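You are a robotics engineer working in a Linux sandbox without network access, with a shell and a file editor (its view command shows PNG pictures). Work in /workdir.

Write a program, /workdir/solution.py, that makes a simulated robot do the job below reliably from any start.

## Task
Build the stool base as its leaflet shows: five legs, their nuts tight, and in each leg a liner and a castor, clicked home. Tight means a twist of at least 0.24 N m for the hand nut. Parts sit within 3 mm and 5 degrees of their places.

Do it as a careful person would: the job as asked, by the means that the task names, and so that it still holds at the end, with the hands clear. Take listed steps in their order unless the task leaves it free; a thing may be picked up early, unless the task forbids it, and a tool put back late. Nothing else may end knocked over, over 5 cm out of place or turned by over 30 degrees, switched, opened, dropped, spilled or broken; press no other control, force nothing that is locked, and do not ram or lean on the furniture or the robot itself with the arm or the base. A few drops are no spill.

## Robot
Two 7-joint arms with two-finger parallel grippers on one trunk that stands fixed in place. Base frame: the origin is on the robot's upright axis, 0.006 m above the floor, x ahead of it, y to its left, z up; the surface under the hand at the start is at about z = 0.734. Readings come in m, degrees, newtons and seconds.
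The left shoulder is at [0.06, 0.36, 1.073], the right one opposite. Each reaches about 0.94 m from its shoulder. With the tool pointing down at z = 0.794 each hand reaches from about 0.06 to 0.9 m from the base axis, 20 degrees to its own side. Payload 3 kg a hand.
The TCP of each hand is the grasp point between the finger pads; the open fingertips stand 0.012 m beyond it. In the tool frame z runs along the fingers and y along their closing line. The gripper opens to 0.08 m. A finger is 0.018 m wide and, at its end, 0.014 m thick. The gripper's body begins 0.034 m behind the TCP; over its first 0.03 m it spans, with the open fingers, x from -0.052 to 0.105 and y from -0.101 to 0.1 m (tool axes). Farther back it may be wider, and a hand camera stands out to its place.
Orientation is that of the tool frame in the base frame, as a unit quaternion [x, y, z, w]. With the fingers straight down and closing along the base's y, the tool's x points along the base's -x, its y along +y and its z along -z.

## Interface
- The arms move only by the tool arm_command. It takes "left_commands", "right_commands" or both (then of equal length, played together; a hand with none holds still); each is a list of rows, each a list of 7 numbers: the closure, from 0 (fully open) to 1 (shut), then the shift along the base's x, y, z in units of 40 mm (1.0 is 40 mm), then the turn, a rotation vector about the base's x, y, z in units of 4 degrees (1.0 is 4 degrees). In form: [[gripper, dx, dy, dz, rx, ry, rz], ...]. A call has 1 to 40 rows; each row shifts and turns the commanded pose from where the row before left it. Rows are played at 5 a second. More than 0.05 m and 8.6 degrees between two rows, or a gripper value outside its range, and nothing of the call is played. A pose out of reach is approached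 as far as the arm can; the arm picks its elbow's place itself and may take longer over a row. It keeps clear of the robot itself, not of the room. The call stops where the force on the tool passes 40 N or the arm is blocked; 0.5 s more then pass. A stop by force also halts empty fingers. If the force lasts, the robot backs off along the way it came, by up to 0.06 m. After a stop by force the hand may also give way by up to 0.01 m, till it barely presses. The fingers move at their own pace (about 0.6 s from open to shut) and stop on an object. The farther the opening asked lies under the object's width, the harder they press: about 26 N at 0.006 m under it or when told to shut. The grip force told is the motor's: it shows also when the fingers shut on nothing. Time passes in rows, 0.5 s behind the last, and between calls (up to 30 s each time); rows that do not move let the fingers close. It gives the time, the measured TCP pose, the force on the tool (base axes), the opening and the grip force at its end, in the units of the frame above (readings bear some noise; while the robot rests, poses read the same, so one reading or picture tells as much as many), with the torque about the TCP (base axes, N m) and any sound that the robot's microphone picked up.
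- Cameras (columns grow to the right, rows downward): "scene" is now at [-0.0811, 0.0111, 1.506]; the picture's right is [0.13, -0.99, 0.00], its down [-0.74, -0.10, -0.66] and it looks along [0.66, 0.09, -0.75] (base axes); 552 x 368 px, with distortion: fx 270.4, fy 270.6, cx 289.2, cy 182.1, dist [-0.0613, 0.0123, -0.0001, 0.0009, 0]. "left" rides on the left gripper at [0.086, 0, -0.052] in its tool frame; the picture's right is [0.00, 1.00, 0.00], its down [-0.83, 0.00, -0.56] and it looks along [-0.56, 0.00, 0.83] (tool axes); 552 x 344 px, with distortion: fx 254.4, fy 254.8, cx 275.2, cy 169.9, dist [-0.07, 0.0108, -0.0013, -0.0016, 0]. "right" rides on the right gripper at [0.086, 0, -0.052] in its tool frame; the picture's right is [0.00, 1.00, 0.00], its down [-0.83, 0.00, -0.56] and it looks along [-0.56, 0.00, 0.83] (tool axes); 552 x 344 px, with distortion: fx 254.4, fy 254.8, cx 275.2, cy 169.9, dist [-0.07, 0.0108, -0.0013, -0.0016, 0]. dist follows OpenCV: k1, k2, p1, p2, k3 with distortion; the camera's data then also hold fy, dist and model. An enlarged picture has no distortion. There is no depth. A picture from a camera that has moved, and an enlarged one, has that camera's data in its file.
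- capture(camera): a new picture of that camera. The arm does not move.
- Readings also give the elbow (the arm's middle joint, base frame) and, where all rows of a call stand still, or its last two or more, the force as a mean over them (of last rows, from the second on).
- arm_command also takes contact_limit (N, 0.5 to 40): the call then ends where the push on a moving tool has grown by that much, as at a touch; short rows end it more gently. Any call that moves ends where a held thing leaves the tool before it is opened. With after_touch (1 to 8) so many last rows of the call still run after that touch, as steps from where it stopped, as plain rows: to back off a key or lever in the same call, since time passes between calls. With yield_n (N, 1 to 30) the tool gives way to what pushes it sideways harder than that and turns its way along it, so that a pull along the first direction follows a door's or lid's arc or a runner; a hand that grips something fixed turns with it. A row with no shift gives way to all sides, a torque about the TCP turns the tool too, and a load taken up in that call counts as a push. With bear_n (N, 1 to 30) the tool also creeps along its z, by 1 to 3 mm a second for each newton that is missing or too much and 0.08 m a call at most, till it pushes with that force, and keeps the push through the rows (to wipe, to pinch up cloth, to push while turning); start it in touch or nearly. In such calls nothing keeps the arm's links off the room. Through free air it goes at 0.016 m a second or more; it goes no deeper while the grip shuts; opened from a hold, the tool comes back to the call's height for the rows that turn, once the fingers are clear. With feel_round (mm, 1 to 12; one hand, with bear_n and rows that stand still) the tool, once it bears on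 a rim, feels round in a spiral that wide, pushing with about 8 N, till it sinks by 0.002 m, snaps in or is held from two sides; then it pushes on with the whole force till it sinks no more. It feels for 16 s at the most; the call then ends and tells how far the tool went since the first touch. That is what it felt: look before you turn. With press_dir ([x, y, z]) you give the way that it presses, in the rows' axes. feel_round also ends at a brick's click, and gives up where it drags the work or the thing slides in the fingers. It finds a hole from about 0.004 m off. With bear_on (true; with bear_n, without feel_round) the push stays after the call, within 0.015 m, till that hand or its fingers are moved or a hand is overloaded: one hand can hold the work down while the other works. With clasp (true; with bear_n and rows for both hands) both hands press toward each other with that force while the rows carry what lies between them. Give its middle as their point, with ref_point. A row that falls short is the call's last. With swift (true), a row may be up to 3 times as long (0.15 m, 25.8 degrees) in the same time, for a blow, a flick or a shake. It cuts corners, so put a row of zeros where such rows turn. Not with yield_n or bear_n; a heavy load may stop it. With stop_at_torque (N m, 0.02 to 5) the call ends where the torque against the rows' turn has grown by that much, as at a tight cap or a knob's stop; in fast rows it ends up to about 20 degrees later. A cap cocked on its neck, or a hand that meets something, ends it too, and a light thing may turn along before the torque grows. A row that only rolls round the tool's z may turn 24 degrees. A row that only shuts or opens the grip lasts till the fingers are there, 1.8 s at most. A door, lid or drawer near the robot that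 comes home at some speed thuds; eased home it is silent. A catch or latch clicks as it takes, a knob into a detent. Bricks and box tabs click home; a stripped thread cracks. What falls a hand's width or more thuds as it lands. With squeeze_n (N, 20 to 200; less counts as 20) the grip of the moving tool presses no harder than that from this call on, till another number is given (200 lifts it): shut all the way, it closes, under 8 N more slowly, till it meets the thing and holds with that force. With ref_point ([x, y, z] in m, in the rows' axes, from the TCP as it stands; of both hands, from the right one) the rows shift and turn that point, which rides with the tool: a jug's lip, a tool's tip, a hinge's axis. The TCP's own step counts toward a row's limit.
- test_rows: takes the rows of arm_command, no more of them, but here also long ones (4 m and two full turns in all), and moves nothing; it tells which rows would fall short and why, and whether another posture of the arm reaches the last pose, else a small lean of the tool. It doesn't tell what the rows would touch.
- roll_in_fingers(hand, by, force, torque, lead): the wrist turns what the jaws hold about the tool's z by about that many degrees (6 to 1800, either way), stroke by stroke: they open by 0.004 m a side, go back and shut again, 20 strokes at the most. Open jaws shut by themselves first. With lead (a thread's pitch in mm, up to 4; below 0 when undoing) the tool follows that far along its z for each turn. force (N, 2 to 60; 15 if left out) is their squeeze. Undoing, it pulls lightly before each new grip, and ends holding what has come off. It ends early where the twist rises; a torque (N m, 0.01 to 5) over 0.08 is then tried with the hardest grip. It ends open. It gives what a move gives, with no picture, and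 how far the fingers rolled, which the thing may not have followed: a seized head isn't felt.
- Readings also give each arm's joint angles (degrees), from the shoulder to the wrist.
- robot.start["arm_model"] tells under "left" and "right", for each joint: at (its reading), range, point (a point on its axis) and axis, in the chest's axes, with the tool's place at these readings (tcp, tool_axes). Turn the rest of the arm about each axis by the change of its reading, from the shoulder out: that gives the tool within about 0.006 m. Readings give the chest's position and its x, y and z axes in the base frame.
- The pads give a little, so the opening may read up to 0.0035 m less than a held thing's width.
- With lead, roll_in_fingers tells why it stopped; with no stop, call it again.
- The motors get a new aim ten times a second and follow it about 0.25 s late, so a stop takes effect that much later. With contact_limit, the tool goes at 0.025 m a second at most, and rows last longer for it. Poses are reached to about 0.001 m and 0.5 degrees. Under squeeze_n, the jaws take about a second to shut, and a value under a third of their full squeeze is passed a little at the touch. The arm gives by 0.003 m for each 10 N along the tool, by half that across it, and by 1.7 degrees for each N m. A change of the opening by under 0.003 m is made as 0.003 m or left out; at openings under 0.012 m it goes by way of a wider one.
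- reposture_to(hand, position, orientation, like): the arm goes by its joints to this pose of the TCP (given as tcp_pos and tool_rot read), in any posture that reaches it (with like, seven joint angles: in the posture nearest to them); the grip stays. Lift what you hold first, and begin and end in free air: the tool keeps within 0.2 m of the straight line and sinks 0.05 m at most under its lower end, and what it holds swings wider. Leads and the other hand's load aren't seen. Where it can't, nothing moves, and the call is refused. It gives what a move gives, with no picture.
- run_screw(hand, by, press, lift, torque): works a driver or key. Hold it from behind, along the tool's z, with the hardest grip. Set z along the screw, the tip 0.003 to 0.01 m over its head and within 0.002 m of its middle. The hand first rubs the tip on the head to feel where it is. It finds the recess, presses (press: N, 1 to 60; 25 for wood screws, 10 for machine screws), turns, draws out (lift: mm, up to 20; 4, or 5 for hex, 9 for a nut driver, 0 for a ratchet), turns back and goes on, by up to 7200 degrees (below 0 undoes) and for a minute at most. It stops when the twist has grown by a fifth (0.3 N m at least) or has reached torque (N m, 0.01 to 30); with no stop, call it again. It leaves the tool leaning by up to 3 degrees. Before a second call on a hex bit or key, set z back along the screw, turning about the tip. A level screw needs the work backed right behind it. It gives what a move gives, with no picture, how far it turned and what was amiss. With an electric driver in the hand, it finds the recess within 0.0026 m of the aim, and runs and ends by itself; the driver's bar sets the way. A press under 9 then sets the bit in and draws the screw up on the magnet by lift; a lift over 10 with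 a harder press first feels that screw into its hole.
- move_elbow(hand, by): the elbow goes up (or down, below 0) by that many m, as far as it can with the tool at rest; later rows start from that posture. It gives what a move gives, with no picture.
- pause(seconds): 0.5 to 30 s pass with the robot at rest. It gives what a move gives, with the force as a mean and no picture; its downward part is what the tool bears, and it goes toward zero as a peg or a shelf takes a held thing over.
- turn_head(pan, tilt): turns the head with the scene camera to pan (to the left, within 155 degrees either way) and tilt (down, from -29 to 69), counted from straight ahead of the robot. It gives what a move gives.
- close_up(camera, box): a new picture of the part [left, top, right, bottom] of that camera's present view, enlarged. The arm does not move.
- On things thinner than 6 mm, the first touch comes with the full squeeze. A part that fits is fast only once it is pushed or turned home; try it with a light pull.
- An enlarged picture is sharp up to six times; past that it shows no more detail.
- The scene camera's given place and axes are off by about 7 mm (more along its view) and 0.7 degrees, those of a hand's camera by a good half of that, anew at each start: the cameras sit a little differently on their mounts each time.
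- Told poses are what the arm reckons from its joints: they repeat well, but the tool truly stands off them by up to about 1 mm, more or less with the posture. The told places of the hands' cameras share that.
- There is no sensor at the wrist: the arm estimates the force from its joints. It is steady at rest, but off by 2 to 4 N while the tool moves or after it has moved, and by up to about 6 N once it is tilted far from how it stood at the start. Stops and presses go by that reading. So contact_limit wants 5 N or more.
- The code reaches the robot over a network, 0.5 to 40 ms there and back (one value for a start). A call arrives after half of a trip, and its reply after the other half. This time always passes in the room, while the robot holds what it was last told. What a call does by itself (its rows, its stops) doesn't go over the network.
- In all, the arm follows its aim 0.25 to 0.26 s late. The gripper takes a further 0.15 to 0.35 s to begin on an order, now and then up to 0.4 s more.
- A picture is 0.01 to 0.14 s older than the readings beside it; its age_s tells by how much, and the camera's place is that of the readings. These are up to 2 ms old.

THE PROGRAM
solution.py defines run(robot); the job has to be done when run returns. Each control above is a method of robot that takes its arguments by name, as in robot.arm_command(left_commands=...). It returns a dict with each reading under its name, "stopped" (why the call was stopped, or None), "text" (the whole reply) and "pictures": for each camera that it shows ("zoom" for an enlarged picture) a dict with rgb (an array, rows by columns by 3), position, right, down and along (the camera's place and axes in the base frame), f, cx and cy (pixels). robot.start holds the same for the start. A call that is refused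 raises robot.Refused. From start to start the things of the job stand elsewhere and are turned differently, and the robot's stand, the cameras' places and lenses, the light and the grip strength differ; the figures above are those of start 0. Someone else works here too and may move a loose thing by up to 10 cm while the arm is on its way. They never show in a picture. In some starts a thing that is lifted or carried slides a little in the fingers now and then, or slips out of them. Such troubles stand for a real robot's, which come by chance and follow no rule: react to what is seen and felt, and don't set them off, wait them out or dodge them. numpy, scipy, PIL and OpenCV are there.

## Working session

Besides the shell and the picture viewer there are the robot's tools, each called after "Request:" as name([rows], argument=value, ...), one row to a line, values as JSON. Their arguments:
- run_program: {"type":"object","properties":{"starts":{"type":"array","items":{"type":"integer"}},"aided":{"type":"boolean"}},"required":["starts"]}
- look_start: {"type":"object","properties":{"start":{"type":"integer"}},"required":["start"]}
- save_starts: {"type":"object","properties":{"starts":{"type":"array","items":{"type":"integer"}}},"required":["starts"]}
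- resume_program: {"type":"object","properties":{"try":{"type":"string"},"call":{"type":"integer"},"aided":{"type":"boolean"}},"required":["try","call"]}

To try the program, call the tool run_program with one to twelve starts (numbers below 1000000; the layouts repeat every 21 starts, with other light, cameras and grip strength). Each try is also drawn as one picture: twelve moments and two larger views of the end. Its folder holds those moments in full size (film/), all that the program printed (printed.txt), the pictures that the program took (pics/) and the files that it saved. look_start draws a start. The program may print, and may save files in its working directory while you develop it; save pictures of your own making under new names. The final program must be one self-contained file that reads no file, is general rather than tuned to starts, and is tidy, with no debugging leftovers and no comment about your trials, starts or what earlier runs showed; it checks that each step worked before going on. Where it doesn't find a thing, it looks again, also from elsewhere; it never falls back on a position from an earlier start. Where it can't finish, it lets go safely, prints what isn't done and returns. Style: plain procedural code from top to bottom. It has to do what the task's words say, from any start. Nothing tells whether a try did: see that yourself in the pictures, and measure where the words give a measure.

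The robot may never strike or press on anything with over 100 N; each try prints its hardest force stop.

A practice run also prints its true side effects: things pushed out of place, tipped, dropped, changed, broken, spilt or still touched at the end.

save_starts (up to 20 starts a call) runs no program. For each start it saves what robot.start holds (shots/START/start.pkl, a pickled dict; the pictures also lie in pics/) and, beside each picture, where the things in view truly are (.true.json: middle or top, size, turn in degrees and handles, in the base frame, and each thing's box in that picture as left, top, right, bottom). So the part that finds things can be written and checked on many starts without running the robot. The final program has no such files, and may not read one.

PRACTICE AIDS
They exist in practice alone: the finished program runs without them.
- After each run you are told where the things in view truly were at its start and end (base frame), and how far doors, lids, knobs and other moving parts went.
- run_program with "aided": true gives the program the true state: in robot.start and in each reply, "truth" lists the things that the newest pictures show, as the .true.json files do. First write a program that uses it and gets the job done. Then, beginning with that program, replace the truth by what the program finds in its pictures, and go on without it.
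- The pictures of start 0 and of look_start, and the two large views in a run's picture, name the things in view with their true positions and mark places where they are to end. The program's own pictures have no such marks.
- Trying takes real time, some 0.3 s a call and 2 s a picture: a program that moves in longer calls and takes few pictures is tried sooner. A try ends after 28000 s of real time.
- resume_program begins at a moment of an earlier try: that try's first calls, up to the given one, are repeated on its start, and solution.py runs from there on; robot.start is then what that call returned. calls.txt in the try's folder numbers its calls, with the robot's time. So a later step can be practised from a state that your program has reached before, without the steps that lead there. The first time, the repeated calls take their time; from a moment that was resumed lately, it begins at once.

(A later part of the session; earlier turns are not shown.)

```bash
cd /workdir; cat src/s3_search.py src/s4_arm.py
```

```text
# ---------------------------------------------------------------- finding things in pictures

@lru_cache(maxsize=None)
def attitudes(kind, thorough):
    """The ways a thing may lie: the usual ones, or all."""
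    if kind == "hub":
        angles = product([0], [0], range(-36, 36, 2))
    elif kind == "leg":
        angles = product((-22, 0, 22) if thorough else [0], (-12, 0, 12) if thorough else [0], range(0, 360, 3))
    elif kind == "castor" and thorough:
        angles = [(roll, pitch, yaw) for pitch in np.arange(-90, 91, 22.5) for yaw in range(0, 360, 15)
                  for roll in np.linspace(0, 360, max(1, 4 * round(4 * np.cos(np.radians(pitch)))), endpoint=False)]
    elif kind == "castor":
        angles = product((-90, 0, 90), [0], range(0, 360, 20))
    else:
        angles = [(0, 0, 0), (0, 0, 15), (0, 0, 30), (180, 0, 0),
                  *product([0], (25, 50, 75, 100) if thorough else [80], range(0, 360, 20))]
    return np.array([frame(0, 0, 0, *a) for a in angles])


@lru_cache(maxsize=None)
def template(kind, direction):
    edges = outline(kind, unit(np.array(direction, float)))
    return edges[np.linspace(0, len(edges) - 1, 90).astype(int)]


def flatten(view, plane, cells, grain):
    """The view projected on the xy plane of that pose, so many cells to each side of its origin."""
    x, y = np.mgrid[-cells:cells + 1, -cells:cells + 1] * grain
    pixels = project(view, apply(plane, np.stack([x, y, 0 * x], -1)))
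    blur = 0.4 * grain * view["f"] / norm(plane[:3, 3] - eye_of(view)[:3, 3])
    image = cv2.GaussianBlur(view["image"], (0, 0), blur)
    flat = cv2.remap(image, pixels.astype(np.float32), None, cv2.INTER_LINEAR, borderMode=cv2.BORDER_REPLICATE)
    return flat, in_picture(view, pixels)


def search(kind, view, plane, extent, turns):
    """Slides the thing's outline over a plane. Gives the match for each turn and cell, and the cells' places."""
    grain, eye = SHAPES[kind]["grain"], eye_of(view)[:3, 3]
    toward = np.rint(7 * unit(eye - plane[:3, 3]) @ turns[:, :3, :3]).astype(int)
    edges = np.array([template(kind, tuple(direction)) for direction in toward])
    poses, eye = inv(plane) @ shifted(turns, plane[:3, 3]), apply(inv(plane), eye)
    a, b = (apply(poses, edges[..., :3] + step * edges[..., 3:]) - eye for step in (0, 1e-4))
    a, b = (eye[:2] - p[..., :2] * eye[2] / p[..., 2:] for p in (a, b))
    offsets, slants = np.rint(a / grain).astype(int), np.rint(heading(b - a) / 22.5).astype(int) % 8
    cells, rim = int(extent / grain), np.abs(offsets).max()
    image, inside = flatten(view, plane, cells + rim, grain)
    dx, dy = np.gradient(image, axis=(0, 1)) * boost(image)[..., None]
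    slope = np.array([norm(dy * np.cos(t) - dx * np.sin(t), axis=2) for t in np.radians(22.5 * np.arange(8))])
    maps = np.maximum(slope - np.roll(slope, 4, 0), 0) / (slope.max(0) + 4) * inside
    windows = np.lib.stride_tricks.sliding_window_view(maps.astype(np.float32), (2 * cells + 1,) * 2, (1, 2))
    match = np.array([windows[s, o[:, 0] + rim, o[:, 1] + rim].mean(0) for s, o in zip(slants, offsets)])
    x, y = np.mgrid[-cells:cells + 1, -cells:cells + 1] * grain
    return match, apply(plane, np.stack([x, y, 0 * x], -1))


def facing(view, point):
    sight = unit(eye_of(view)[:3, 3] - point)
    return frame(*point, pitch=np.degrees(np.arccos(sight[2])), yaw=heading(sight))


def evidence(thing):
    return (thing["score"] - 0.2) * thing["seen"]


def likeliest(guesses):
    """The first of these fits, unless another is clearly better."""
    best = max(guesses, key=evidence)
    return best if best["score"] > guesses[0]["score"] + 0.05 else guesses[0]


def locate(kind, view, near, extent, around, turns=None, tries=6, slack=(0.01, 0.01, 0.01, 10, 10, 10)):
    """The best fit of such a thing near a point."""
    turns = attitudes(kind, True) if turns is None else turns
    plane = frame(*near) if kind in ("hub", "leg") else facing(view, near)
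    match, places = search(kind, view, plane, extent, turns)
    match, guesses = match.reshape(len(turns), -1), []
    best = match.max(1)
    while len(guesses) < tries and best.max() >= 0:
        i = best.argmax()
        guesses.append(dict(kind=kind, pose=shifted(turns[i], places.reshape(-1, 3)[match[i].argmax()])))
        best[norm(turns - turns[i], axis=(1, 2)) < 0.6] = -1
        fit(guesses[-1:], [view], slack, around, (0.004, 0.003, 0.002, 0.0015))
    thing = max(guesses, key=evidence)
    fit([thing], [view], slack, around, (0.002, 0.0015, 0.001))
    return thing


def sweep_stem(castor, views, around, solids):
    """The wheels look alike all round, so the stem is tried at every angle about their axle that has room."""
    poses = castor["pose"] @ np.array([frame(pitch=pitch, yaw=yaw) for pitch in range(0, 360, 6) for yaw in (0, 180)])
    room = distance(apply(poses, SHAPES["castor"]["nose"]), solids, 0.0)
    guesses = [dict(castor, pose=pose) for pose in poses[room == room.max()]]
    for reaches in (0.003,), (0.002, 0.001, 0.001):
        for guess in guesses:
            fit([guess], views, (0.001, 0.001, 0.001, 1, 4, 1), around, reaches, guess["pose"][:3, :3])
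        guesses = sorted(guesses, key=evidence)[-12:]
    castor.update(guesses[-1])


def looks_right(view, kind, point):
    """Whether it is as bright round the point, against the whole view, as such a part is, and not brown like wood."""
    pixels = project(view, skin([box(frame(*point), *[0.012] * 3)], 0.007)).astype(np.float32)
    colour = np.median(cv2.remap(view["image"], pixels[None], None, cv2.INTER_LINEAR)[0], axis=0) + 3
    darkest, brightest = np.median(view["image"][::4, ::4].mean(2)) * np.array(SHAPES[kind]["shade"])
    return darkest < colour.mean() < brightest and (colour[0] < 1.8 * colour[2] or kind == "leg")


def find_hub(view, near, extent, turns):
    return max((locate("hub", view, near + z * UP, extent, [], turns, 1, (0.02, 0.02, 0.02, 0.01, 0.01, 5))
                for z in (-0.024, -0.012, 0, 0.012, 0.024)), key=evidence)


def fit_cameras(hub_views, other_views, pads):
    """Fits the hub, the jig and the cameras' mounts: first to where each view shows the hub, then to all edges."""
    hub, jig, cameras = the("hub"), the("jig"), tuple(CAMERAS)
    turns = np.array([frame(yaw=heading(hub["pose"][:3, 0]) + turn) for turn in range(-12, 13, 2)])
    sightings = [find_hub(view, spot(hub), 0.06, turns) for view in hub_views]
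    rows, places = [0.1 * np.eye(12)[3:]], [np.zeros(9)]
    for view, seen in zip(hub_views, sightings):
        row = np.eye(3, 12) - np.kron(np.eye(4)[1 + cameras.index(view["camera"])], view["told"][:3, :3])
        rows.append(row * (seen["score"] > 0.45))
        places.append(spot(seen) * (seen["score"] > 0.45))
    solution = np.linalg.lstsq(np.vstack(rows), np.concatenate(places), rcond=None)[0].reshape(4, 3)
    hub["pose"] = frame(*solution[0], yaw=np.median([heading(seen["pose"][:3, 0]) for seen in sightings]))
    jig["pose"] = hub["pose"]
    for camera, shift in zip(cameras, solution[1:]):
        CAMERAS[camera]["error"] = frame(*shift)
    level, fixed = (0.01, 0.01, 0.01, 0.01, 0.01, 3), (1e-5, 1e-5, 1e-5, 0.01, 0.01, 0.01)
    fit([hub], hub_views, level, [], calibrate=cameras)
    fit([hub, jig, *pads], hub_views + other_views, [level] * 2 + [fixed] * len(pads), THINGS,
        (0.007, 0.005, 0.004, 0.003, 0.002, 0.001, 0.001), calibrate=cameras)


# ---------------------------------------------------------------- the arms

class Setback(Exception):
    """A step did not work; the job goes on from a fresh look."""


def note(reply):
    """Keeps the readings, counts the sounds heard and lets what is held follow its hand."""
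    heard = " ".join(text for text in reply["text"].splitlines() if text.startswith("heard"))
    SOUNDS.update(click="snap" in heard or "click" in heard, pop="pop" in heard)
    READINGS.update(reply)
    for hand, arm in ARMS.items():
        if arm.get("load"):
            arm["load"]["pose"] = tool(hand) @ arm["hold"]
    return reply


def tool(hand):
    pose = frame(*READINGS[hand + "_tcp_pos"])
    pose[:3, :3] = Rotation.from_quat(READINGS[hand + "_tool_rot"]).as_matrix()
    return pose


def joints(hand):
    return np.array(READINGS[hand + "_joint angles"], float)


def opening(hand):
    return READINGS[hand + "_opening"]


def read_start(start):
    note(start)
    CAMERAS["scene"] = dict(lens=start["pictures"]["scene"], error=np.eye(4))
    for hand in HANDS:
        arm = ARMS[hand] = {key: np.array(value, float) for key, value in start["arm_model"][hand].items()}
        arm["point"] += start["chest position"]
        arm["rest"] = frame(*arm["tcp"] + start["chest position"])
        arm["rest"][:3, :3] = Rotation.from_matrix(arm["tool_axes"].T).as_matrix()
        arm["sense"] = np.sign(arm["axis"][6] @ arm["rest"][:3, 2])
        arm.update(aim=tool(hand), closure=0.0, load=None, parked=False)
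        lens = start["pictures"][hand]
        CAMERAS[hand] = dict(lens=lens, error=np.eye(4), mount=inv(tool(hand)) @ camera_pose(lens))


def forward(hand, angles):
    """The tool's poses and the arm's Jacobians (a row for each joint) at these postures."""
    arm = ARMS[hand]
    poses, points, axes = np.tile(np.eye(4), (len(angles), 1, 1)), [], []
    for axis, point, turn in zip(unit(arm["axis"]), arm["point"], np.radians(angles - arm["at"]).T[..., None, None]):
        points.append(apply(poses, point))
        axes.append(poses[:, :3, :3] @ axis)
        skew = np.cross(np.eye(3), axis)
        poses[:, :3, :3] = poses[:, :3, :3] @ (np.eye(3) + np.sin(turn) * skew + (1 - np.cos(turn)) * (skew @ skew))
        poses[:, :3, 3] = points[-1] - poses[:, :3, :3] @ point
    poses, points, axes = poses @ arm["rest"], np.stack(points, 1), np.stack(axes, 1)
    return poses, np.concatenate([np.cross(axes, poses[:, None, :3, 3] - points), axes], 2)


def postures(hand, targets):
    """Elbow-up joint angles for tool poses, and their strain: infinite out of reach or by the other shoulder."""
    arm = ARMS[hand]
    low, high = np.array([[-120, -60, -80, 30, -140, -20, -999], [120, 95, 80, 158, 140, 140, 999]])
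    angles = np.tile([0.0, 25, 0, 110, 0, 50, -45], (len(targets), 1))
    angles[:, 0] = heading(apply(targets, (0, 0, -0.2)) - arm["point"][0]) * arm["axis"][0, 2]
    poses, jacobians = forward(hand, angles)
    angles[:, 6] += np.degrees((twist_to(poses, targets) * jacobians[:, 6])[:, 3:].sum(1))
    weights, swivel = np.array([1, 1, 1, 0.25, 0.25, 0.25, 0.02]), np.tile(np.eye(7)[:, 2:3], (len(targets), 1, 1))
    for _ in range(25):
        poses, jacobians = forward(hand, angles)
        error = np.c_[twist_to(poses, targets), -np.radians(angles[:, 2])] * weights
        slopes = np.concatenate([jacobians, swivel], 2) * weights
        normal = slopes @ slopes.swapaxes(1, 2) + (1e-5 + 0.2 * (error ** 2).sum(1))[:, None, None] * np.eye(7)
        angles = (angles + np.degrees(np.linalg.solve(normal, slopes @ error[..., None])[..., 0])).clip(low, high)
    angles[:, 6] = (angles[:, 6] + 225) % 360 - 225
    apart = norm((apply(targets, (0, 0, -0.2)) - arm["point"][0] * (1, -1, 1))[:, :2], axis=1)
    beyond = np.c_[(55 - angles[:, 3]) / 15, (angles[:, 3] - 145) / 12, (20 - angles[:, 5]) / 25,
                   (np.abs(angles[:, 4]) - 50) / 70, (np.abs(angles[:, 6] + 45) - 135) / 20, (0.48 - apart) / 0.06]
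    reached = (norm(error[:, :6], axis=1) < 0.0005) & (np.abs(angles[:, 6] + 45) < 159) & (apart > 0.36)
    return angles, np.where(reached, (beyond.clip(0) ** 2).sum(1), np.inf)


def upright(x=0.0, y=0.0, z=0.0, yaw=0.0):
    """The tool pointing down; at yaw 0 its camera is on the robot's side."""
    return frame(x, y, z, pitch=180, yaw=yaw)


def misgivings(poses):
    """A cost for tool poses like those at which something went wrong."""
    return sum(2 * np.exp(-norm((poses - failed)[:, :3] * (1.5, 1.5, 1.5, 30), axis=(1, 2)) ** 2) for failed in FAILED)


def check_load(hand):
    """A part that has left the fingers will first be looked for straight below."""
    part = ARMS[hand]["load"]
    if part and (opening(hand) < 0.004 or "left the tool" in str(READINGS["stopped"])):
        fall = np.arange(0, -0.5, -0.002)[:, None] * UP
        landed = distance(spot(part) + fall, obstacles(part)) < SHAPES[part["kind"]]["rest"]
        part.update(pose=shifted(part["pose"], fall[landed.argmax()]), seat=None, sure=False)
        ARMS[hand]["load"] = None
        raise Setback(f"the {part['kind']} has slipped out of the fingers")


def play(robot, hand, steps, **options):
    """Plays twists as rows and keeps track of the commanded pose."""
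    arm = ARMS[hand]
    rows = [np.r_[arm["closure"], step[:3] / 0.04, np.degrees(step[3:]) / 4].tolist() for step in steps]
    reply = note(robot.arm_command(**{hand + "_commands": rows}, **options))
    for step in steps:
        arm["aim"] = moved(arm["aim"], step)
    if reply["stopped"] or "out of reach" in reply["text"]:
        arm["aim"] = tool(hand)
    check_load(hand)
    return reply


def steps_to(start, end, stride):
    twist = twist_to(start, end)
    count = min(40, 1 + int(max(norm(twist[:3]) / stride, np.degrees(norm(twist[3:])) / 7)))
    return [twist / count] * count


def glide(robot, hand, target, stride=0.015, **options):
    """Goes straight to the pose. Tells whether it got there without being stopped."""
    return not play(robot, hand, steps_to(ARMS[hand]["aim"], target, stride), **options)["stopped"]


def trim(robot, hand, target):
    """Takes out what the arm's friction has left of a move through free air."""
    for _ in range(4):
        error = twist_to(tool(hand), target)
        if norm(error[:3] * (1, 1, 0.5)) < 0.0003 or norm(error[:3]) > 0.005:
            break
        play(robot, hand, [error * (0.8, 0.8, 0.8, 0.5, 0.5, 0.5)])


def jaws(robot, hand, width, **options):
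    ARMS[hand]["closure"] = float(np.clip(1 - width / 0.08, 0, 1))
    play(robot, hand, [np.zeros(6)], **options)


def swing(robot, hand, angles, splits=3):
    """Goes to the posture by the joints. A way that is refused or curves much is gone in halves."""
    way = forward(hand, np.linspace(joints(hand), angles, 9))[0]
    pose, points = way[-1], way[:, :3, 3]
    bulge = norm(points - np.linspace(points[0], points[-1], 9), axis=1).max()
    sag = min(points[0, 2], points[-1, 2]) - points[:, 2].min()
    if bulge < 0.1 and sag < 0.02 or not splits:
        try:
            reply = note(robot.reposture_to(hand=hand, position=points[-1].tolist(), like=angles.tolist(),
                                            orientation=Rotation.from_matrix(pose[:3, :3]).as_quat().tolist()))
            ARMS[hand]["aim"] = tool(hand) if reply["stopped"] else pose
            check_load(hand)
            if reply["stopped"]:
                raise Setback(f"the {hand} arm was stopped on its way")
            return
        except robot.Refused as refusal:
            if not splits:
                FAILED.append(pose)
                raise Setback(f"the {hand} arm has no way there ({refusal})")
    for stop in (joints(hand) + angles) / 2, angles:
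        swing(robot, hand, stop, splits - 1)


def gaps_along(hand, poses):
    """How near the hand and its load come to anything at each of these tool poses."""
    arm = ARMS[hand]
    points = skin(hand_solids(opening(hand)), 0.015)
    if arm["load"]:
        points = np.vstack([points, skin(placed(arm["hold"], SHAPES[arm["load"]["kind"]]["solids"]), 0.008)])
    return distance(apply(poses, points), obstacles(arm["load"]), 0.06).min(1)


def travel(robot, hand, target):
    """Takes the hand and its load through free air to the pose, by way of raised postures where needed."""
    (end,), (strain,) = postures(hand, target[None])
    if strain == np.inf:
        raise Setback(f"a pose is out of the {hand} arm's reach")
    start, route, widest = joints(hand), [end], -1
    routes = [route]
    for lift in np.outer((8, 16, 26), np.eye(7)[1]):
        routes += [[(start + end) / 2 - lift, end], [start - lift, end], [end - lift, end],
                   [start - lift, end - lift, end]]
    for stops in sorted(routes, key=len) if the("jig") else []:
        path = np.vstack([np.linspace(a, b, 30) for a, b in zip([start] + stops, stops)])
        gaps = gaps_along(hand, forward(hand, path)[0])
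        gone = np.minimum(np.abs(path - start).max(1), np.abs(path - end).max(1))
        spare = (gaps - np.minimum(0.03, min(gaps[0], gaps[-1], 0.012) - 0.001 + 0.001 * gone)).min()
        if spare > widest:
            route, widest = stops, spare
        if spare >= 0:
            break
    ARMS[hand]["parked"] = False
    for stop in route:
        swing(robot, hand, stop)


def low_way(hand, target):
    """Tool poses that take the held part there, as straight as can be and low over what is known to lie between."""
    start, end = ARMS[hand]["aim"], postures(hand, target[None])[0][0]
    clear = 0.06 if any(map(missing, STEPS)) else 0.015 + 0.1 * SHAPES[ARMS[hand]["load"]["kind"]]["radius"]
    count = 2 + int(max(norm((target - start)[:3, 3]) / 0.017, np.abs(end - joints(hand)).max() / 6))
    ranks, straight = np.arange(count), np.linspace(start[:3, 3], target[:3, 3], count)
    for curve in 0, 0.5, 1:
        way, low = forward(hand, np.linspace(joints(hand), end, count))[0], ranks
        way[:, :3, 3] = straight + (way[:, :3, 3] - straight) * (curve, curve, 0)
        while len(low := low[gaps_along(hand, way[low]) < clear]):
            way[low, 2, 3] += 0.005
        way[:, 2, 3] = (way[:, 2, 3] - 0.014 * (np.abs(ranks - ranks[:, None]) - 1).clip(0)).max(1)
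        angles, strain = postures(hand, way)
        if strain.max() < np.inf and np.abs(np.diff(angles, axis=0)).max() < 30:
            return [start, *way, target]
    return []


def carry(robot, hand, target):
    """Takes the held part to the pose, gently and low if it can. The elbow strays in rows and is set right."""
    way = low_way(hand, target)
    steps = [step for a, b in zip(way, way[1:]) for step in steps_to(a, b, 0.023)]
    for first in range(0, len(steps), 10):
        if play(robot, hand, steps[first:first + 10])["stopped"]:
            FAILED.append(target)
            raise Setback(f"the {hand} arm was stopped on its way")
        (angles,), (strain,) = postures(hand, ARMS[hand]["aim"][None])
        if strain < np.inf and 12 < np.abs(angles - joints(hand)).max() < 90:
            swing(robot, hand, angles)
    if norm((tool(hand) - target)[:3, 3]) > 0.005 or not way:
        travel(robot, hand, target)


def park(robot, *hands):
    """Takes these arms out of the way and out of the head's sight."""
    for hand in hands:
        if not ARMS[hand]["parked"]:
            yaw = -42 if hand == "right" else 42
            travel(robot, hand, upright(0.35, np.copysign(0.62, yaw), 1.1, yaw))
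            ARMS[hand]["parked"] = True


def take_turn(robot, hand):
    park(robot, *(other for other in HANDS if other != hand))


def look(robot, camera, point, radius):
    """An enlarged view of a ball of that radius."""
    lens = CAMERAS[camera]["lens"]
    told = camera_pose(lens) if camera == "scene" else tool(camera) @ CAMERAS[camera]["mount"]
    local = apply(inv(told @ CAMERAS[camera]["error"]), point)
    slant, size = local[:2] / local[2], np.array(lens["rgb"].shape[1::-1])
    middle = lens["f"] * slant * (1 + lens["dist"][0] * slant @ slant) + (lens["cx"], lens["cy"])
    half = size / 2 * np.clip(2 * radius * lens["f"] * norm(local) / local[2] ** 2 / size[1], 1 / 6, 1)
    middle = middle.clip(half, size - half)
    reply = robot.close_up(camera=camera, box=np.rint(np.r_[middle - half, middle + half]).astype(int).tolist())
    screens = [] if camera == "scene" else placed(tool(camera), hand_solids(opening(camera))[:5])
    return dict(make_view(camera, reply["pictures"]["zoom"], screens), target=point)
```

```bash
cd /workdir; cat src/s5_seats.py src/s6_survey.py
```

```text
# ---------------------------------------------------------------- the seats

def base_of(kind, seat):
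    """The thing that takes such a part."""
    return the({"liner": "leg", "castor": "liner"}[kind], seat) if kind in ("liner", "castor") else the("hub")


def mouth(kind, seat):
    """Where the part's nose enters: the top of the stud, of the leg's socket or of the liner."""
    spoke, base = the("hub")["pose"] @ SPOKES[seat], base_of(kind, seat)
    if kind in ("leg", "nut"):
        return spoke @ frame(0.055, 0, 0.06)
    if base is None:
        return spoke @ frame(0.215, 0, 0.048 if kind == "liner" else 0.056)
    return frame(*apply(base["pose"], (0.08, 0, 0.012) if kind == "liner" else (0, 0, 0.004)))


def home(kind, seat, yaw=0):
    return mouth(kind, seat) @ frame(z=-SHAPES[kind]["depth"], yaw=yaw) @ inv(frame(*SHAPES[kind]["nose"]))


def homes(kind, seat):
    """The poses to choose from. A leg is laid a shade clockwise, as tightening turns the hub that way under it."""
    return np.array([home(kind, seat, yaw) for yaw in ([-0.3] if kind == "leg" else range(0, 360, 15))])


def proud(part, seat):
    """How far the part's nose is from its home, as a vector."""
    nose = SHAPES[part["kind"]]["nose"]
    return apply(part["pose"], nose) - apply(home(part["kind"], seat), nose)


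def seat_of(part):
    """The number of the seat that the part has entered and sits straight in, if any."""
    kind = part["kind"]
    for seat in range(5):
        off = proud(part, seat)
        askew = kind == "leg" and norm(spot(part) - home(kind, seat)[:3, 3]) > 0.0025 and not the("nut", seat)
        if (base_of(kind, seat) and norm(off[:2]) < 0.005 and -0.012 < off[2] < SHAPES[kind]["depth"] - 0.003
                and part["pose"][2, 2] > 0.98 and not askew):
            return seat
    return None


def room_for(kind, *seats):
    """The solids of the parts to come, whichever way they will face."""
    return solids_of([dict(kind=kind, pose=pose) for seat in seats for pose in homes(kind, seat)[::6]])


# ---------------------------------------------------------------- keeping track of the table

AREAS = [(x, y, 0.02) for y in (0.42, 0.12, -0.3) for x in (-0.13, 0.13)]
FREE = (0.01, 0.01, 0.01, 10, 10, 10)
NEAR = (0.004, 0.004, 0.004, 10, 10, 10)
LEVEL = (0.01, 0.01, 0.01, 0.01, 0.01, 10)


def find_jig(robot):
    """Finds the hub on its jig, and with it how the cameras really sit."""
    park(robot, *HANDS)
    pan, tilt = READINGS["head pan, tilt"]
    for turn in (0, 25, -25):
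        if turn:
            note(robot.turn_head(pan=pan + turn, tilt=tilt))
            CAMERAS["scene"]["lens"] = robot.capture(camera="scene")["pictures"]["scene"]
        view = look(robot, "scene", apply(camera_pose(CAMERAS["scene"]["lens"]), UP), 1)
        hub = find_hub(view, on_level(view, view["centre"][None], 0.75)[0], 0.3, attitudes("hub", False))
        views = [look(robot, "scene", spot(hub) + 0.03 * UP, 0.09)]
        hub = find_hub(views[0], spot(hub), 0.05, attitudes("hub", False))
        if hub["score"] > 0.35:
            break
    else:
        raise Setback("the hub is nowhere to be seen")
    middle, pads = spot(hub) + 0.035 * UP, []
    tiles = [look(robot, "scene", area, 0.16) for area in apply(hub["pose"], AREAS)]
    for hand in HANDS:
        take_turn(robot, hand)
        ahead = frame(*middle, yaw=heading(middle - ARMS[hand]["point"][0]))
        for back, side, z, yaw, lean in ((0.1, -0.05, 0.13, 70, 10), (0.12, 0, 0.1, 0, 0), (0.12, 0, 0.16, 0, 22),
                                         (0.1, 0.05, 0.13, -70, 10), (0.07, 0, 0.12, 180, 30)):
            poses = np.array([ahead @ frame(-back, side, z, pitch=8 * i - lean) @ upright(yaw=yaw) for i in range(6)])
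            travel(robot, hand, poses[np.argmin(postures(hand, poses)[1] + range(6))])
            views.append(look(robot, hand, middle, 0.085))
        pads.append(dict(kind="pads", pose=tool(hand), only_in=dict(look(robot, hand, middle, 1), screens=[])))
    THINGS[:] = hub, dict(hub, kind="jig")
    fit_cameras(views, tiles + [pad["only_in"] for pad in pads], pads)


def look_closely(robot, point, radius, spared=None, seen_from=()):
    """A view from a hand's camera, with a free line of sight and from another side than before."""
    poses = np.array([frame(*point, pitch=lean, yaw=toward) @ upright(yaw=yaw) @ frame(0.02, 0, -0.07 - 0.7 * radius)
                      for lean, toward in [(0, 0), *product((20, 40), range(0, 360, 45))] for yaw in range(0, 360, 30)])
    solids = obstacles(spared)
    unknown = placed(the("jig")["pose"], [box(frame(), 2, 3, 0.13)])
    points = skin(hand_solids(0.08), 0.025)
    for _ in range(5):
        near = distance(apply(poses, points), solids + unknown).min(1) < 0.025
        poses[near] = poses[near] @ frame(0.01, 0, -0.02)
    poses, choices = poses[~near], []
    eyes = (poses @ CAMERAS["left"]["mount"])[:, :3, 3]
    marks = [point + 0.4 * radius * spoke[:3, 0] + 0.005 * UP for spoke in SPOKES]
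    covered = np.mean([hidden(eyes, mark, solids, 0) for mark in marks], 0)
    cost = 4 * covered + 3 * (1 + poses[:, 2, 2]) + 10 * (unit(eyes - point)[:, 2] - 0.8) ** 2 + misgivings(poses)
    for view in seen_from:
        cost += 10 * np.maximum(unit(eyes - point) @ unit(eye_of(view)[:3, 3] - point) - 0.65, 0)
    for hand in HANDS:
        angles, strain = postures(hand, poses)
        choices.append(cost + 0.5 * strain + np.abs(angles - joints(hand)).max(1) / 150 + ARMS[hand]["parked"])
    if np.min(choices) == np.inf and radius < 0.6:
        return look_closely(robot, point, radius + 0.1, spared, seen_from)
    side, best = cheapest(np.array(choices))
    take_turn(robot, HANDS[side])
    travel(robot, HANDS[side], poses[best])
    return look(robot, HANDS[side], point, radius)


def cheapest(costs):
    return np.unravel_index(costs.argmin(), costs.shape)


def find_stem(castor, views):
    """A castor whose wheels stand over a hole has its stem hidden in it; any other shows it."""
    holes = [apply(the("jig")["pose"], (-0.2053 + 0.076 * i, 0.399, 0.024)) for i in range(5)]
    for hole in holes + [spot(t) + 0.004 * UP for t in THINGS if t["kind"] == "liner"]:
        for ahead in np.outer((1, -1), np.cross(castor["pose"][:3, 1], UP)):
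            if norm(spot(castor) - hole - 0.013 * ahead - 0.032 * UP) < 0.007 and norm(ahead) > 0.97:
                castor["pose"] = frame(*spot(castor), yaw=heading(ahead))
                return
    sweep_stem(castor, views, others(castor), obstacles(castor))
    fit([castor], views, FREE, others(castor), (0.002, 0.001, 0.001))


def seen_in(view, part, slack, **options):
    """A copy of the part, fitted to this view alone."""
    seen = dict(part)
    fit([seen], [view], slack, others(part), **options)
    return seen


def inspect(robot, part, follow=True):
    """Measures the part from two sides, once more if it turns up far off. Unless both show it, it is struck off."""
    kind, around, views, before = part["kind"], others(part), [], dict(part)
    for _ in range(2):
        views.append(look_closely(robot, spot(part), SHAPES[kind]["radius"] + 0.02, part, views))
    guesses = [dict(part)] + [locate(kind, view, spot(part), 0.025, around) for view in views]
    guesses += [dict(guess, pose=guess["pose"] @ frame(yaw=yaw))
                for guess in guesses for yaw in {"leg": [180], "nut": [15, 30]}.get(kind, [])]
    for guess in guesses:
        fit([guess], views, FREE, around, (0.007, 0.005, 0.003, 0.002, 0.001, 0.001))
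    part.update(max(guesses, key=evidence))
    if kind == "nut" and part["pose"][2, 2] < 0:
        part["pose"] = part["pose"] @ frame(roll=180)
    if kind == "castor":
        find_stem(part, views)
    elif part["pose"][2, 2] > 0.96:
        level = dict(part, pose=frame(*spot(part), yaw=heading(part["pose"][:3, 0])))
        fit([level], views, LEVEL, around, (0.003, 0.002, 0.001, 0.001))
        if level["score"] > part["score"] - 0.04:
            part.update(level)
    expected = not before.get("new") and norm(spot(part) - spot(before)) < 0.005
    part.update(sure=True, new=False, seat=seat_of(part))
    strayed = max(off_centre(view, spot(part)) for view in views) > 0.7
    singles = [seen_in(view, part, [0.0005] * 3 + [0.3] * 3, reaches=(0.0015, 0.001)) for view in views]
    score = min((single["score"] for single in singles if single["seen"] > 0.2 * part["seen"]), default=0)
    if score < SHAPES[kind]["least"] * (0.6 if expected else 0.85) or not has_room(part) or strayed and not follow:
        THINGS[:] = around
        DECOYS.append(before)
    elif strayed:
        part["new"] = True
        inspect(robot, part, False)


def has_room(part):
    """Whether the part is thought to lie above the table, where no other part does."""
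    gap = distance(spot(part)[None], solids_of(parts(others(part))))[0]
    height = (spot(part) - spot(the("jig")))[2] - TABLE_Z
    return min(gap, height + 0.006) > 0.7 * SHAPES[part["kind"]]["rest"] - 0.002


def parts(things):
    return [thing for thing in things if thing["kind"] in STEPS]


def missing(kind):
    return 5 - sum(thing["kind"] == kind for thing in THINGS)


def off_centre(view, point):
    return np.abs(2 * project(view, point) / view["image"].shape[1::-1] - 1).max()


def promise(find):
    """How likely the find is a part: less so where close looks have found none."""
    letdowns = sum(decoy["kind"] == find["kind"] and norm(spot(decoy) - spot(find)) < 0.025 for decoy in DECOYS)
    return (find["score"] - 0.24) * np.sqrt(find["seen"]) / 2 ** letdowns


def sightings(kind, view):
    """The places where this view shows something like such a part and no part is known, the likeliest first."""
    jig, eye, solids, known = the("jig")["pose"], eye_of(view)[:3, 3], obstacles(), solids_of(parts(THINGS))
    match, places = search(kind, view, frame(*view["target"]), 0.26, attitudes(kind, False))
    best = match.max(0) * in_picture(view, project(view, places))
    is_peak = (best == cv2.dilate(best, np.ones((25, 25)))) & (best > 0.13)
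    for point in places[is_peak][np.argsort(-best[is_peak])]:
        ray = point + np.arange(0.06, -0.04, -0.002)[:, None] * (eye - point) / (eye - point)[2]
        point = ray[np.argmax(distance(ray - SHAPES[kind]["rest"] * UP, solids) < 0)]
        x, y, _ = apply(inv(jig), point)
        if (abs(x) < 0.31 and -0.475 < y < 0.8 and looks_right(view, kind, point)
                and not hidden(point[None], eye, known + view["screens"], 0)[0]):
            yield point


def candidates(kind, views):
    """What may be the missing parts of this kind, the likeliest first."""
    finds = []
    ways = [attitudes(kind, thorough) for thorough in {"leg": [False], "castor": [False, True]}.get(kind, [True])]
    for view in views:
        for point in islice(sightings(kind, view), missing(kind) + 4):
            finds.append(max((locate(kind, view, point, 0.012, THINGS, way, 4, NEAR) for way in ways), key=evidence))
            fit(finds[-1:], [other for other in views if off_centre(other, point) < 1], NEAR, THINGS)
    return [find for find in finds if find["score"] > 0.7 * SHAPES[kind]["least"]]


def survey(robot):
    """Checks that the loose parts lie where they did, and looks for the missing: with the head, then the hands."""
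    park(robot, *HANDS)
    areas = apply(the("jig")["pose"], AREAS)
    views = [look(robot, "scene", area, 0.16) for area in areas]
    for part in parts(THINGS):
        if part.get("fast") or part["kind"] == "leg" and part.get("seat") is not None and the("nut", part["seat"]):
            continue
        seen = seen_in(min(views, key=lambda view: off_centre(view, spot(part))), part, [0.001] * 3 + [1] * 3)
        part["sure"] &= seen["score"] > 0.25 and norm(spot(seen) - spot(part)) < 0.005
    for part in parts(THINGS):
        if not part["sure"]:
            inspect(robot, part)
    for with_hands in (False, True):
        if with_hands and any(map(missing, STEPS)):
            for area, tile in zip(areas, views[:]):
                SWEEPS.append(look_closely(robot, area, 0.2, None, [tile] + SWEEPS[-len(areas)::-len(areas)][:2]))
                views.append(SWEEPS[-1])
        for kind in filter(missing, ("leg", "castor", "liner", "nut")):
            finds = candidates(kind, views)
            for _ in range(missing(kind) + 4):
                finds = sorted(filter(has_room, finds), key=promise)
                if finds and missing(kind):
                    THINGS.append(dict(finds.pop(), sure=False, new=True))
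                    inspect(robot, THINGS[-1])
```

```bash
cd /workdir; cat src/s7_plan.py
```

```text
# ---------------------------------------------------------------- planning the grasps

# Ways to come at a grip: turned about the tool's x (the closing fingers set the part right), with a gap, at a cost.
APPROACHES = [(frame(), 0.006, 0), (frame(), 0.0025, 1.5), (frame(roll=15), 0.006, 3), (frame(roll=-15), 0.006, 3)]


def tips_at(place, tilt):
    """The frame of a grip that leans by tilt and whose fingers end at the place."""
    side = np.copysign(0.009, tilt)
    return place @ frame(side * (1 - abs(tilt) / 45) ** 2, pitch=tilt) @ frame(-side, 0, 0.012)


def grip_frames(kind):
    """Where the part can be gripped: frames (y across the fingers, z toward the wrist), widths and costs."""
    if kind == "leg":
        return [(tips_at(frame(x, 0, z), tilt), 0.032, (x / 0.07) ** 2 + extra)
                for z, extra in ((-0.009, 0), (-0.003, 1))
                for x in np.linspace(-0.06, 0.045, 8) for tilt in range(-50, 51, 10)]
    if kind == "castor":
        faces = [(frame(x, pitch=pitch) @ frame(z=back), 0.0448, 80 * back)
                 for x, back in ((-0.013, 0), (0, 0), (0, 0.012)) for pitch in range(0, 360, 10)]
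        leans = [(0, quarter + lean, 0) for quarter in range(0, 360, 90) for lean in (30, 38, 45, 52, 60)]
        leans += [(side * 0.0157, side * lean, 0) for side in (-1, 1) for lean in range(0, 181, 15)]
        leans += [(side * 0.0157, side * lean, 0.007) for side in (-1, 1) for lean in (45, 135)]
        return faces + [(frame(y=y, pitch=pitch) @ frame(pitch=lean, yaw=90) @ frame(z=back), 0.05, 0.3 + 400 * back)
                        for y, lean, back in leans for pitch in range(0, 180, 15)]
    bottom, width, yaws = ((0.0065, 0.0303, np.arange(22.5, 360, 45)) if kind == "nut"
                           else (0.0026, 0.0255, range(0, 360, 15)))
    ends = [(tips_at(frame(roll=roll, yaw=yaw) @ frame(z=-bottom), tilt), width, 0)
            for roll in (0, 180) for yaw in yaws for tilt in (0, 10, 20, 30, 38, 45, 52)]
    return ends + [(frame(pitch=tilt, yaw=yaw) @ frame(z=0.005), width, 0) for yaw in yaws for tilt in (70, 90, 110)]


@lru_cache(maxsize=None)
def grips(kind):
    """The tool's poses in the part's frame, the widths, and the costs of carrying and of fitting the part so."""
    model = SHAPES[kind]
    found = [(place @ upright(yaw=yaw), width, cost) for place, width, cost in grip_frames(kind) for yaw in (0, 180)]
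    poses, widths, costs = (np.array(column, float) for column in zip(*found))
    for width in set(widths):
        same = np.flatnonzero(widths == width)
        gaps = distance(apply(inv(poses[same]), skin(model["solids"], 0.005)), hand_solids(width + 0.008)).min(1)
        costs[same[gaps < 0.002]] = np.inf
    poses, widths, costs = poses[costs < np.inf], widths[costs < np.inf], costs[costs < np.inf]
    eyes = poses @ CAMERAS["left"]["mount"]
    sight = apply(inv(eyes), model["nose"] + 0.021 * UP * (kind == "leg"))
    unseen = np.abs(sight[:, 1]) > 0.55 * sight[:, 2]
    if kind == "castor":
        unseen |= hidden(eyes[:, :3, 3], np.array(model["nose"]), model["solids"][:4], 0)
    lever = norm((poses[:, :3, 3] - model["nose"])[:, :2], axis=1)
    return poses, widths, costs, 5.0 * unseen + {"castor": 100 * lever, "leg": (lever / 0.065) ** 4}.get(kind, 0)


def way_out(pose):
    """The steepest way off a part that passes between the open fingers."""
    closing = pose[..., :3, 1]
    return unit(UP - closing * closing[..., 2:])


def stand_off(pose):
    return shifted(pose, 0.045 * way_out(pose) - 0.04 * pose[..., :3, 2])


@lru_cache(maxsize=None)
def hand_skin(width):
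    solids = hand_solids(width)
    return skin(solids[:2], 0.005), skin(solids[2:4], 0.007), skin(solids[4:9], 0.016), skin(solids[9:], 0.03)


def with_shadows(solids):
    """The solids and the room under them, from where there is no way straight up."""
    return list(solids) + [(shifted(place, -drop * UP), size) for place, size in solids for drop in (0.02, 0.04, 0.06)
                           if place[2, 3] - drop > spot(the("jig"))[2] + 0.01]


def effort(poses, widths, solids):
    """What it costs each hand to work at these tool poses: infinitely much where it can't."""
    shape, widths, poses = poses.shape[:-2], np.broadcast_to(widths, poses.shape[:-2]).ravel(), poses.reshape(-1, 4, 4)
    lean, slant = np.degrees(np.arccos(-poses[:, 2, 2].clip(-1, 1))), np.abs(poses[:, 2, 1])
    costs = np.tile(np.where((lean < 62) & (slant < 0.55), (lean / 50) ** 1.3 + 2 * slant, np.inf), (2, 1))
    costs += misgivings(poses)
    for (side, hand), targets in product(enumerate(HANDS), (poses, stand_off(poses))):
        stretch = norm(targets[:, :3, 3] - ARMS[hand]["point"][0], axis=1)
        costs[side] += np.where(stretch < 1.02, np.maximum(stretch - 0.7, 0), np.inf)
        open_ = costs[side] < np.inf
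        if open_.any():
            costs[side, open_] += postures(hand, targets[open_])[1] / 2
    solids = with_shadows(solids)
    for width in set(widths):
        tips, shafts, body, wrist = hand_skin(width)
        for targets, points, least, ample in (
                (poses, tips, -0.0005, 0.001), (poses, shafts, 0.001, 0.006), (poses, body, 0.007, 0.02),
                (poses, wrist, 0.007, 0.02), (stand_off(poses), body, 0.007, 0.01)):
            open_ = (costs.min(0) < np.inf) & (widths == width)
            if open_.any():
                gaps = distance(apply(targets[open_], points), solids, ample).min(1)
                costs[:, open_] += np.where(gaps < least, np.inf, (ample - gaps) / (ample - least))
    return costs.reshape(2, *shape)


def picking(part, to_come=()):
    """For each hand and grip: the cost of picking the part up, and the best approach."""
    poses, widths, costs, _ = grips(part["kind"])
    solids, way_up = obstacles(part) + list(to_come), np.arange(0.01, 0.09, 0.01)[:, None, None] * UP
    overlap = -distance(skin(solids_of([part]), 0.005) + way_up, solids_of(parts(others(part))) + list(to_come)).min()
    if overlap > 0.002 and part.get("seat") is None:
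        costs = costs + np.inf
    ways = np.array([effort(part["pose"] @ poses @ turn, widths + 2 * gap, solids) + costs + extra
                     for turn, gap, extra in APPROACHES[:4 if part["kind"] in ("leg", "castor") else 2]])
    return ways.min(0), ways.argmin(0)


def setting(part, goals, wanted):
    """For each hand, goal and wanted grip: the cost of having the part there."""
    poses, widths, _, _ = grips(part["kind"])
    costs = np.full((2, len(goals), len(poses)), np.inf)
    costs[..., wanted] = effort(goals[:, None] @ poses[wanted], widths[wanted] + 0.012, obstacles(part))
    return costs


def resting_places(part):
    """Free spots on the table, the board and the rack, in no leg's way. For each, the poses the part may lie in."""
    jig, kind = the("jig"), part["kind"]
    rests = {"leg": [frame(z=0.012)], "nut": [frame(z=0.0085)], "liner": [frame(z=0.02), frame(z=0.013, pitch=90)],
             "castor": [frame(z=0.0224, roll=90), frame(z=0.0224, roll=-90),
                        frame(z=0.025, pitch=-85), frame(z=0.025, pitch=56)]}[kind]
    grids = [(2, np.arange(-0.22, -0.13, 0.02), np.arange(0.52, 0.63, 0.02), [TABLE_Z]),
             (12, np.arange(-0.19, 0.15, 0.015), np.arange(-0.4, 0.22, 0.015), [0]),
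             (2, np.arange(-0.167, 0.07, 0.076), [0.31], [0.024])]
    around = solids_of(others(part, jig)) + room_for("leg", *range(5)) + room_for("castor", *range(5))
    body, places = skin(SHAPES[kind]["solids"], 0.01), []
    for level, (most, *grid) in enumerate(grids):
        points, solids = apply(jig["pose"], list(product(*grid))), solids_of([jig])[level:] + around
        room = distance(points + 0.024 * UP, solids, 0.09) - 0.03 * norm(points - spot(jig) + (0.15, 0, 0), axis=1)
        for _ in range(most):
            if room.max() > 0.03:
                point = points[room.argmax()]
                room[norm(points - point, axis=1) < 0.11] = 0
                poses = np.array([frame(*point, yaw=yaw) @ rest for rest in rests for yaw in range(0, 360, 30)])
                places.append(poses[distance(apply(poses, body), solids).min(1) > 0.014])
    return [poses for poses in places if len(poses)]


def plan_direct(part, seat, picks):
    """The cheapest way to take the part to its seat in one go."""
    goals = homes(part["kind"], seat)
    costs = picks + setting(part, goals, picks.min(0) < np.inf).min(1) + grips(part["kind"])[3]
    side, grip = cheapest(costs)
    return dict(cost=costs.min(), side=side, grip=grip, seat=seat, goals=goals)


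def plan_halt(part, picks, finishes, seats):
    """The cheapest halt, on a free spot or in one of these seats, from which a finishing grip can be had."""
    kind, best = part["kind"], dict(cost=np.inf)
    wanted = (picks.min(0) < picks.min() + 3) | (finishes.min(0) < finishes.min() + 3)
    for seat, goals in [(None, poses) for poses in resting_places(part)] + [(s, homes(kind, s)[::2]) for s in seats]:
        there = setting(part, goals, wanted)
        first = there + picks[:, None] + (0 if seat is None else 1 + grips(kind)[3])
        first += 1.5 * norm(goals[0, :3, 3] - spot(part))
        costs = 1.2 + first + (there + finishes[:, None]).min((0, 2)).clip(None, 20)[:, None]
        side, goal, grip = cheapest(costs)
        if costs.min() < best["cost"]:
            best = dict(cost=costs.min(), side=side, grip=grip, seat=seat, goals=goals[goal:goal + 1])
    return best


def in_the_way(kind, seat, margin):
    """The loose parts within the margin of the room for this one, and those that it would shut in."""
    room, blockers, shut_in = room_for(kind, seat), [], []
    for part in loose(*STEPS):
        gap = distance(skin(solids_of([part]), 0.005) + 0.01 * UP * (kind == "leg"), room, 0.1).min()
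        if gap < margin:
            blockers.append(part)
        elif (gap < 0.1 and kind in ("leg", "castor") and not part.get("halted")
              and picking(part, room)[0].min() > picking(part)[0].min() + 4):
            shut_in.append(part)
    return blockers, shut_in


def best_move(group, clearing, kind, seat, margin):
    """The cheapest move of one of these parts: toward the seat or, when clearing, out of the way."""
    best, options = dict(cost=np.inf), [(part, *picking(part)) for part in group]
    options = sorted((option for option in options if option[1].min() < np.inf), key=lambda option: option[1].min())
    for halting, (part, picks, approaches) in product((True,) if clearing else (False, True), options):
        if halting and best["cost"] < 7:
            break
        if halting:
            _, _, carrying, fitting = grips(part["kind"])
            finishes, spare = np.tile(carrying + fitting, (2, 1)), []
            if not clearing:
                finishes += setting(part, homes(kind, seat), fitting < np.inf).min(1)
                spare = [s for s in range(5) if kind in ("leg", "castor") and base_of(kind, s) and not the(kind, s)
                         and s != seat and all(other is part for other in sum(in_the_way(kind, s, margin), []))]
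            move = plan_halt(part, picks, finishes, spare) if finishes.min() < np.inf else best
        else:
            move = plan_direct(part, seat, picks)
        if move["cost"] < best["cost"]:
            best = dict(move, part=part, approach=APPROACHES[approaches[move["side"], move["grip"]]])
    return best


def plan_nudge(part):
    """A short push with the shut fingers that takes the part toward more room and better reach, never to an edge."""
    own, solids, strokes, costs = solids_of([part]), obstacles(part), [], []
    body, front = skin(own, 0.008) + 0.003 * UP, apply(the("jig")["pose"], (-0.12, 0, 0))
    inland = placed(the("jig")["pose"], [box(frame(), 0.4, 0.84, 1)])
    for yaw in range(0, 360, 15):
        way = frame(yaw=yaw)[:3, 0]
        behind = spot(part) + 0.002 * UP - np.arange(0, 0.13, 0.002)[:, None] * way
        start = behind[np.argmax(distance(behind, own) > 0.013)]
        crowding = np.mean(distance(body + 0.03 * way, solids) < 0)
        before, after = distance(spot(part) + np.outer((0, 0.03), way), inland, 1.0)
        for tilt, side in product(range(-45, 46, 15), (0, 180)) if after < max(before, 0) else ():
            pose = tips_at(frame(*start, yaw=yaw), tilt) @ upright(yaw=side)
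            strokes.append([pose, shifted(pose, 0.018 * way), shifted(pose, 0.036 * way)])
            costs.append(40 * crowding - 2 * way @ unit(front - spot(part)))
    strokes = np.array(strokes)
    costs = costs + effort(strokes[:, 0], 0.0, obstacles()) + effort(strokes[:, 1:], 0.0, solids).max(-1)
    side, best = cheapest(costs)
    return dict(cost=costs.min(), side=side, part=part, stroke=strokes[best])


def plan(kind, seat, margin):
    """The next move toward having such a part in the seat.

    What is in its way goes first. Where no grip can be had, a neighbour is taken away or the part is nudged.
    """
    blockers, shut_in = in_the_way(kind, seat, margin)
    wanted = blockers or loose(kind)
    neighbours = [part for part in loose(*STEPS) if not part.get("halted")
                  and any(0 < norm(spot(part) - spot(other)) < 0.12 for other in wanted)]
    for group in blockers + shut_in, wanted, neighbours:
        usable = [part["kind"] for part in group] == [kind] or group is wanted and not blockers
        move = best_move(group, group is neighbours or not usable, kind, seat, margin)
        if move["cost"] < np.inf:
            return move
    for part in wanted:
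        move = plan_nudge(part)
        if move["cost"] < np.inf and (blockers or setting(part, homes(kind, seat), slice(None)).min() < np.inf):
            return move
        part.update(sure=False, new=True)
    raise Setback(f"no way was found to bring a {kind} there")
```

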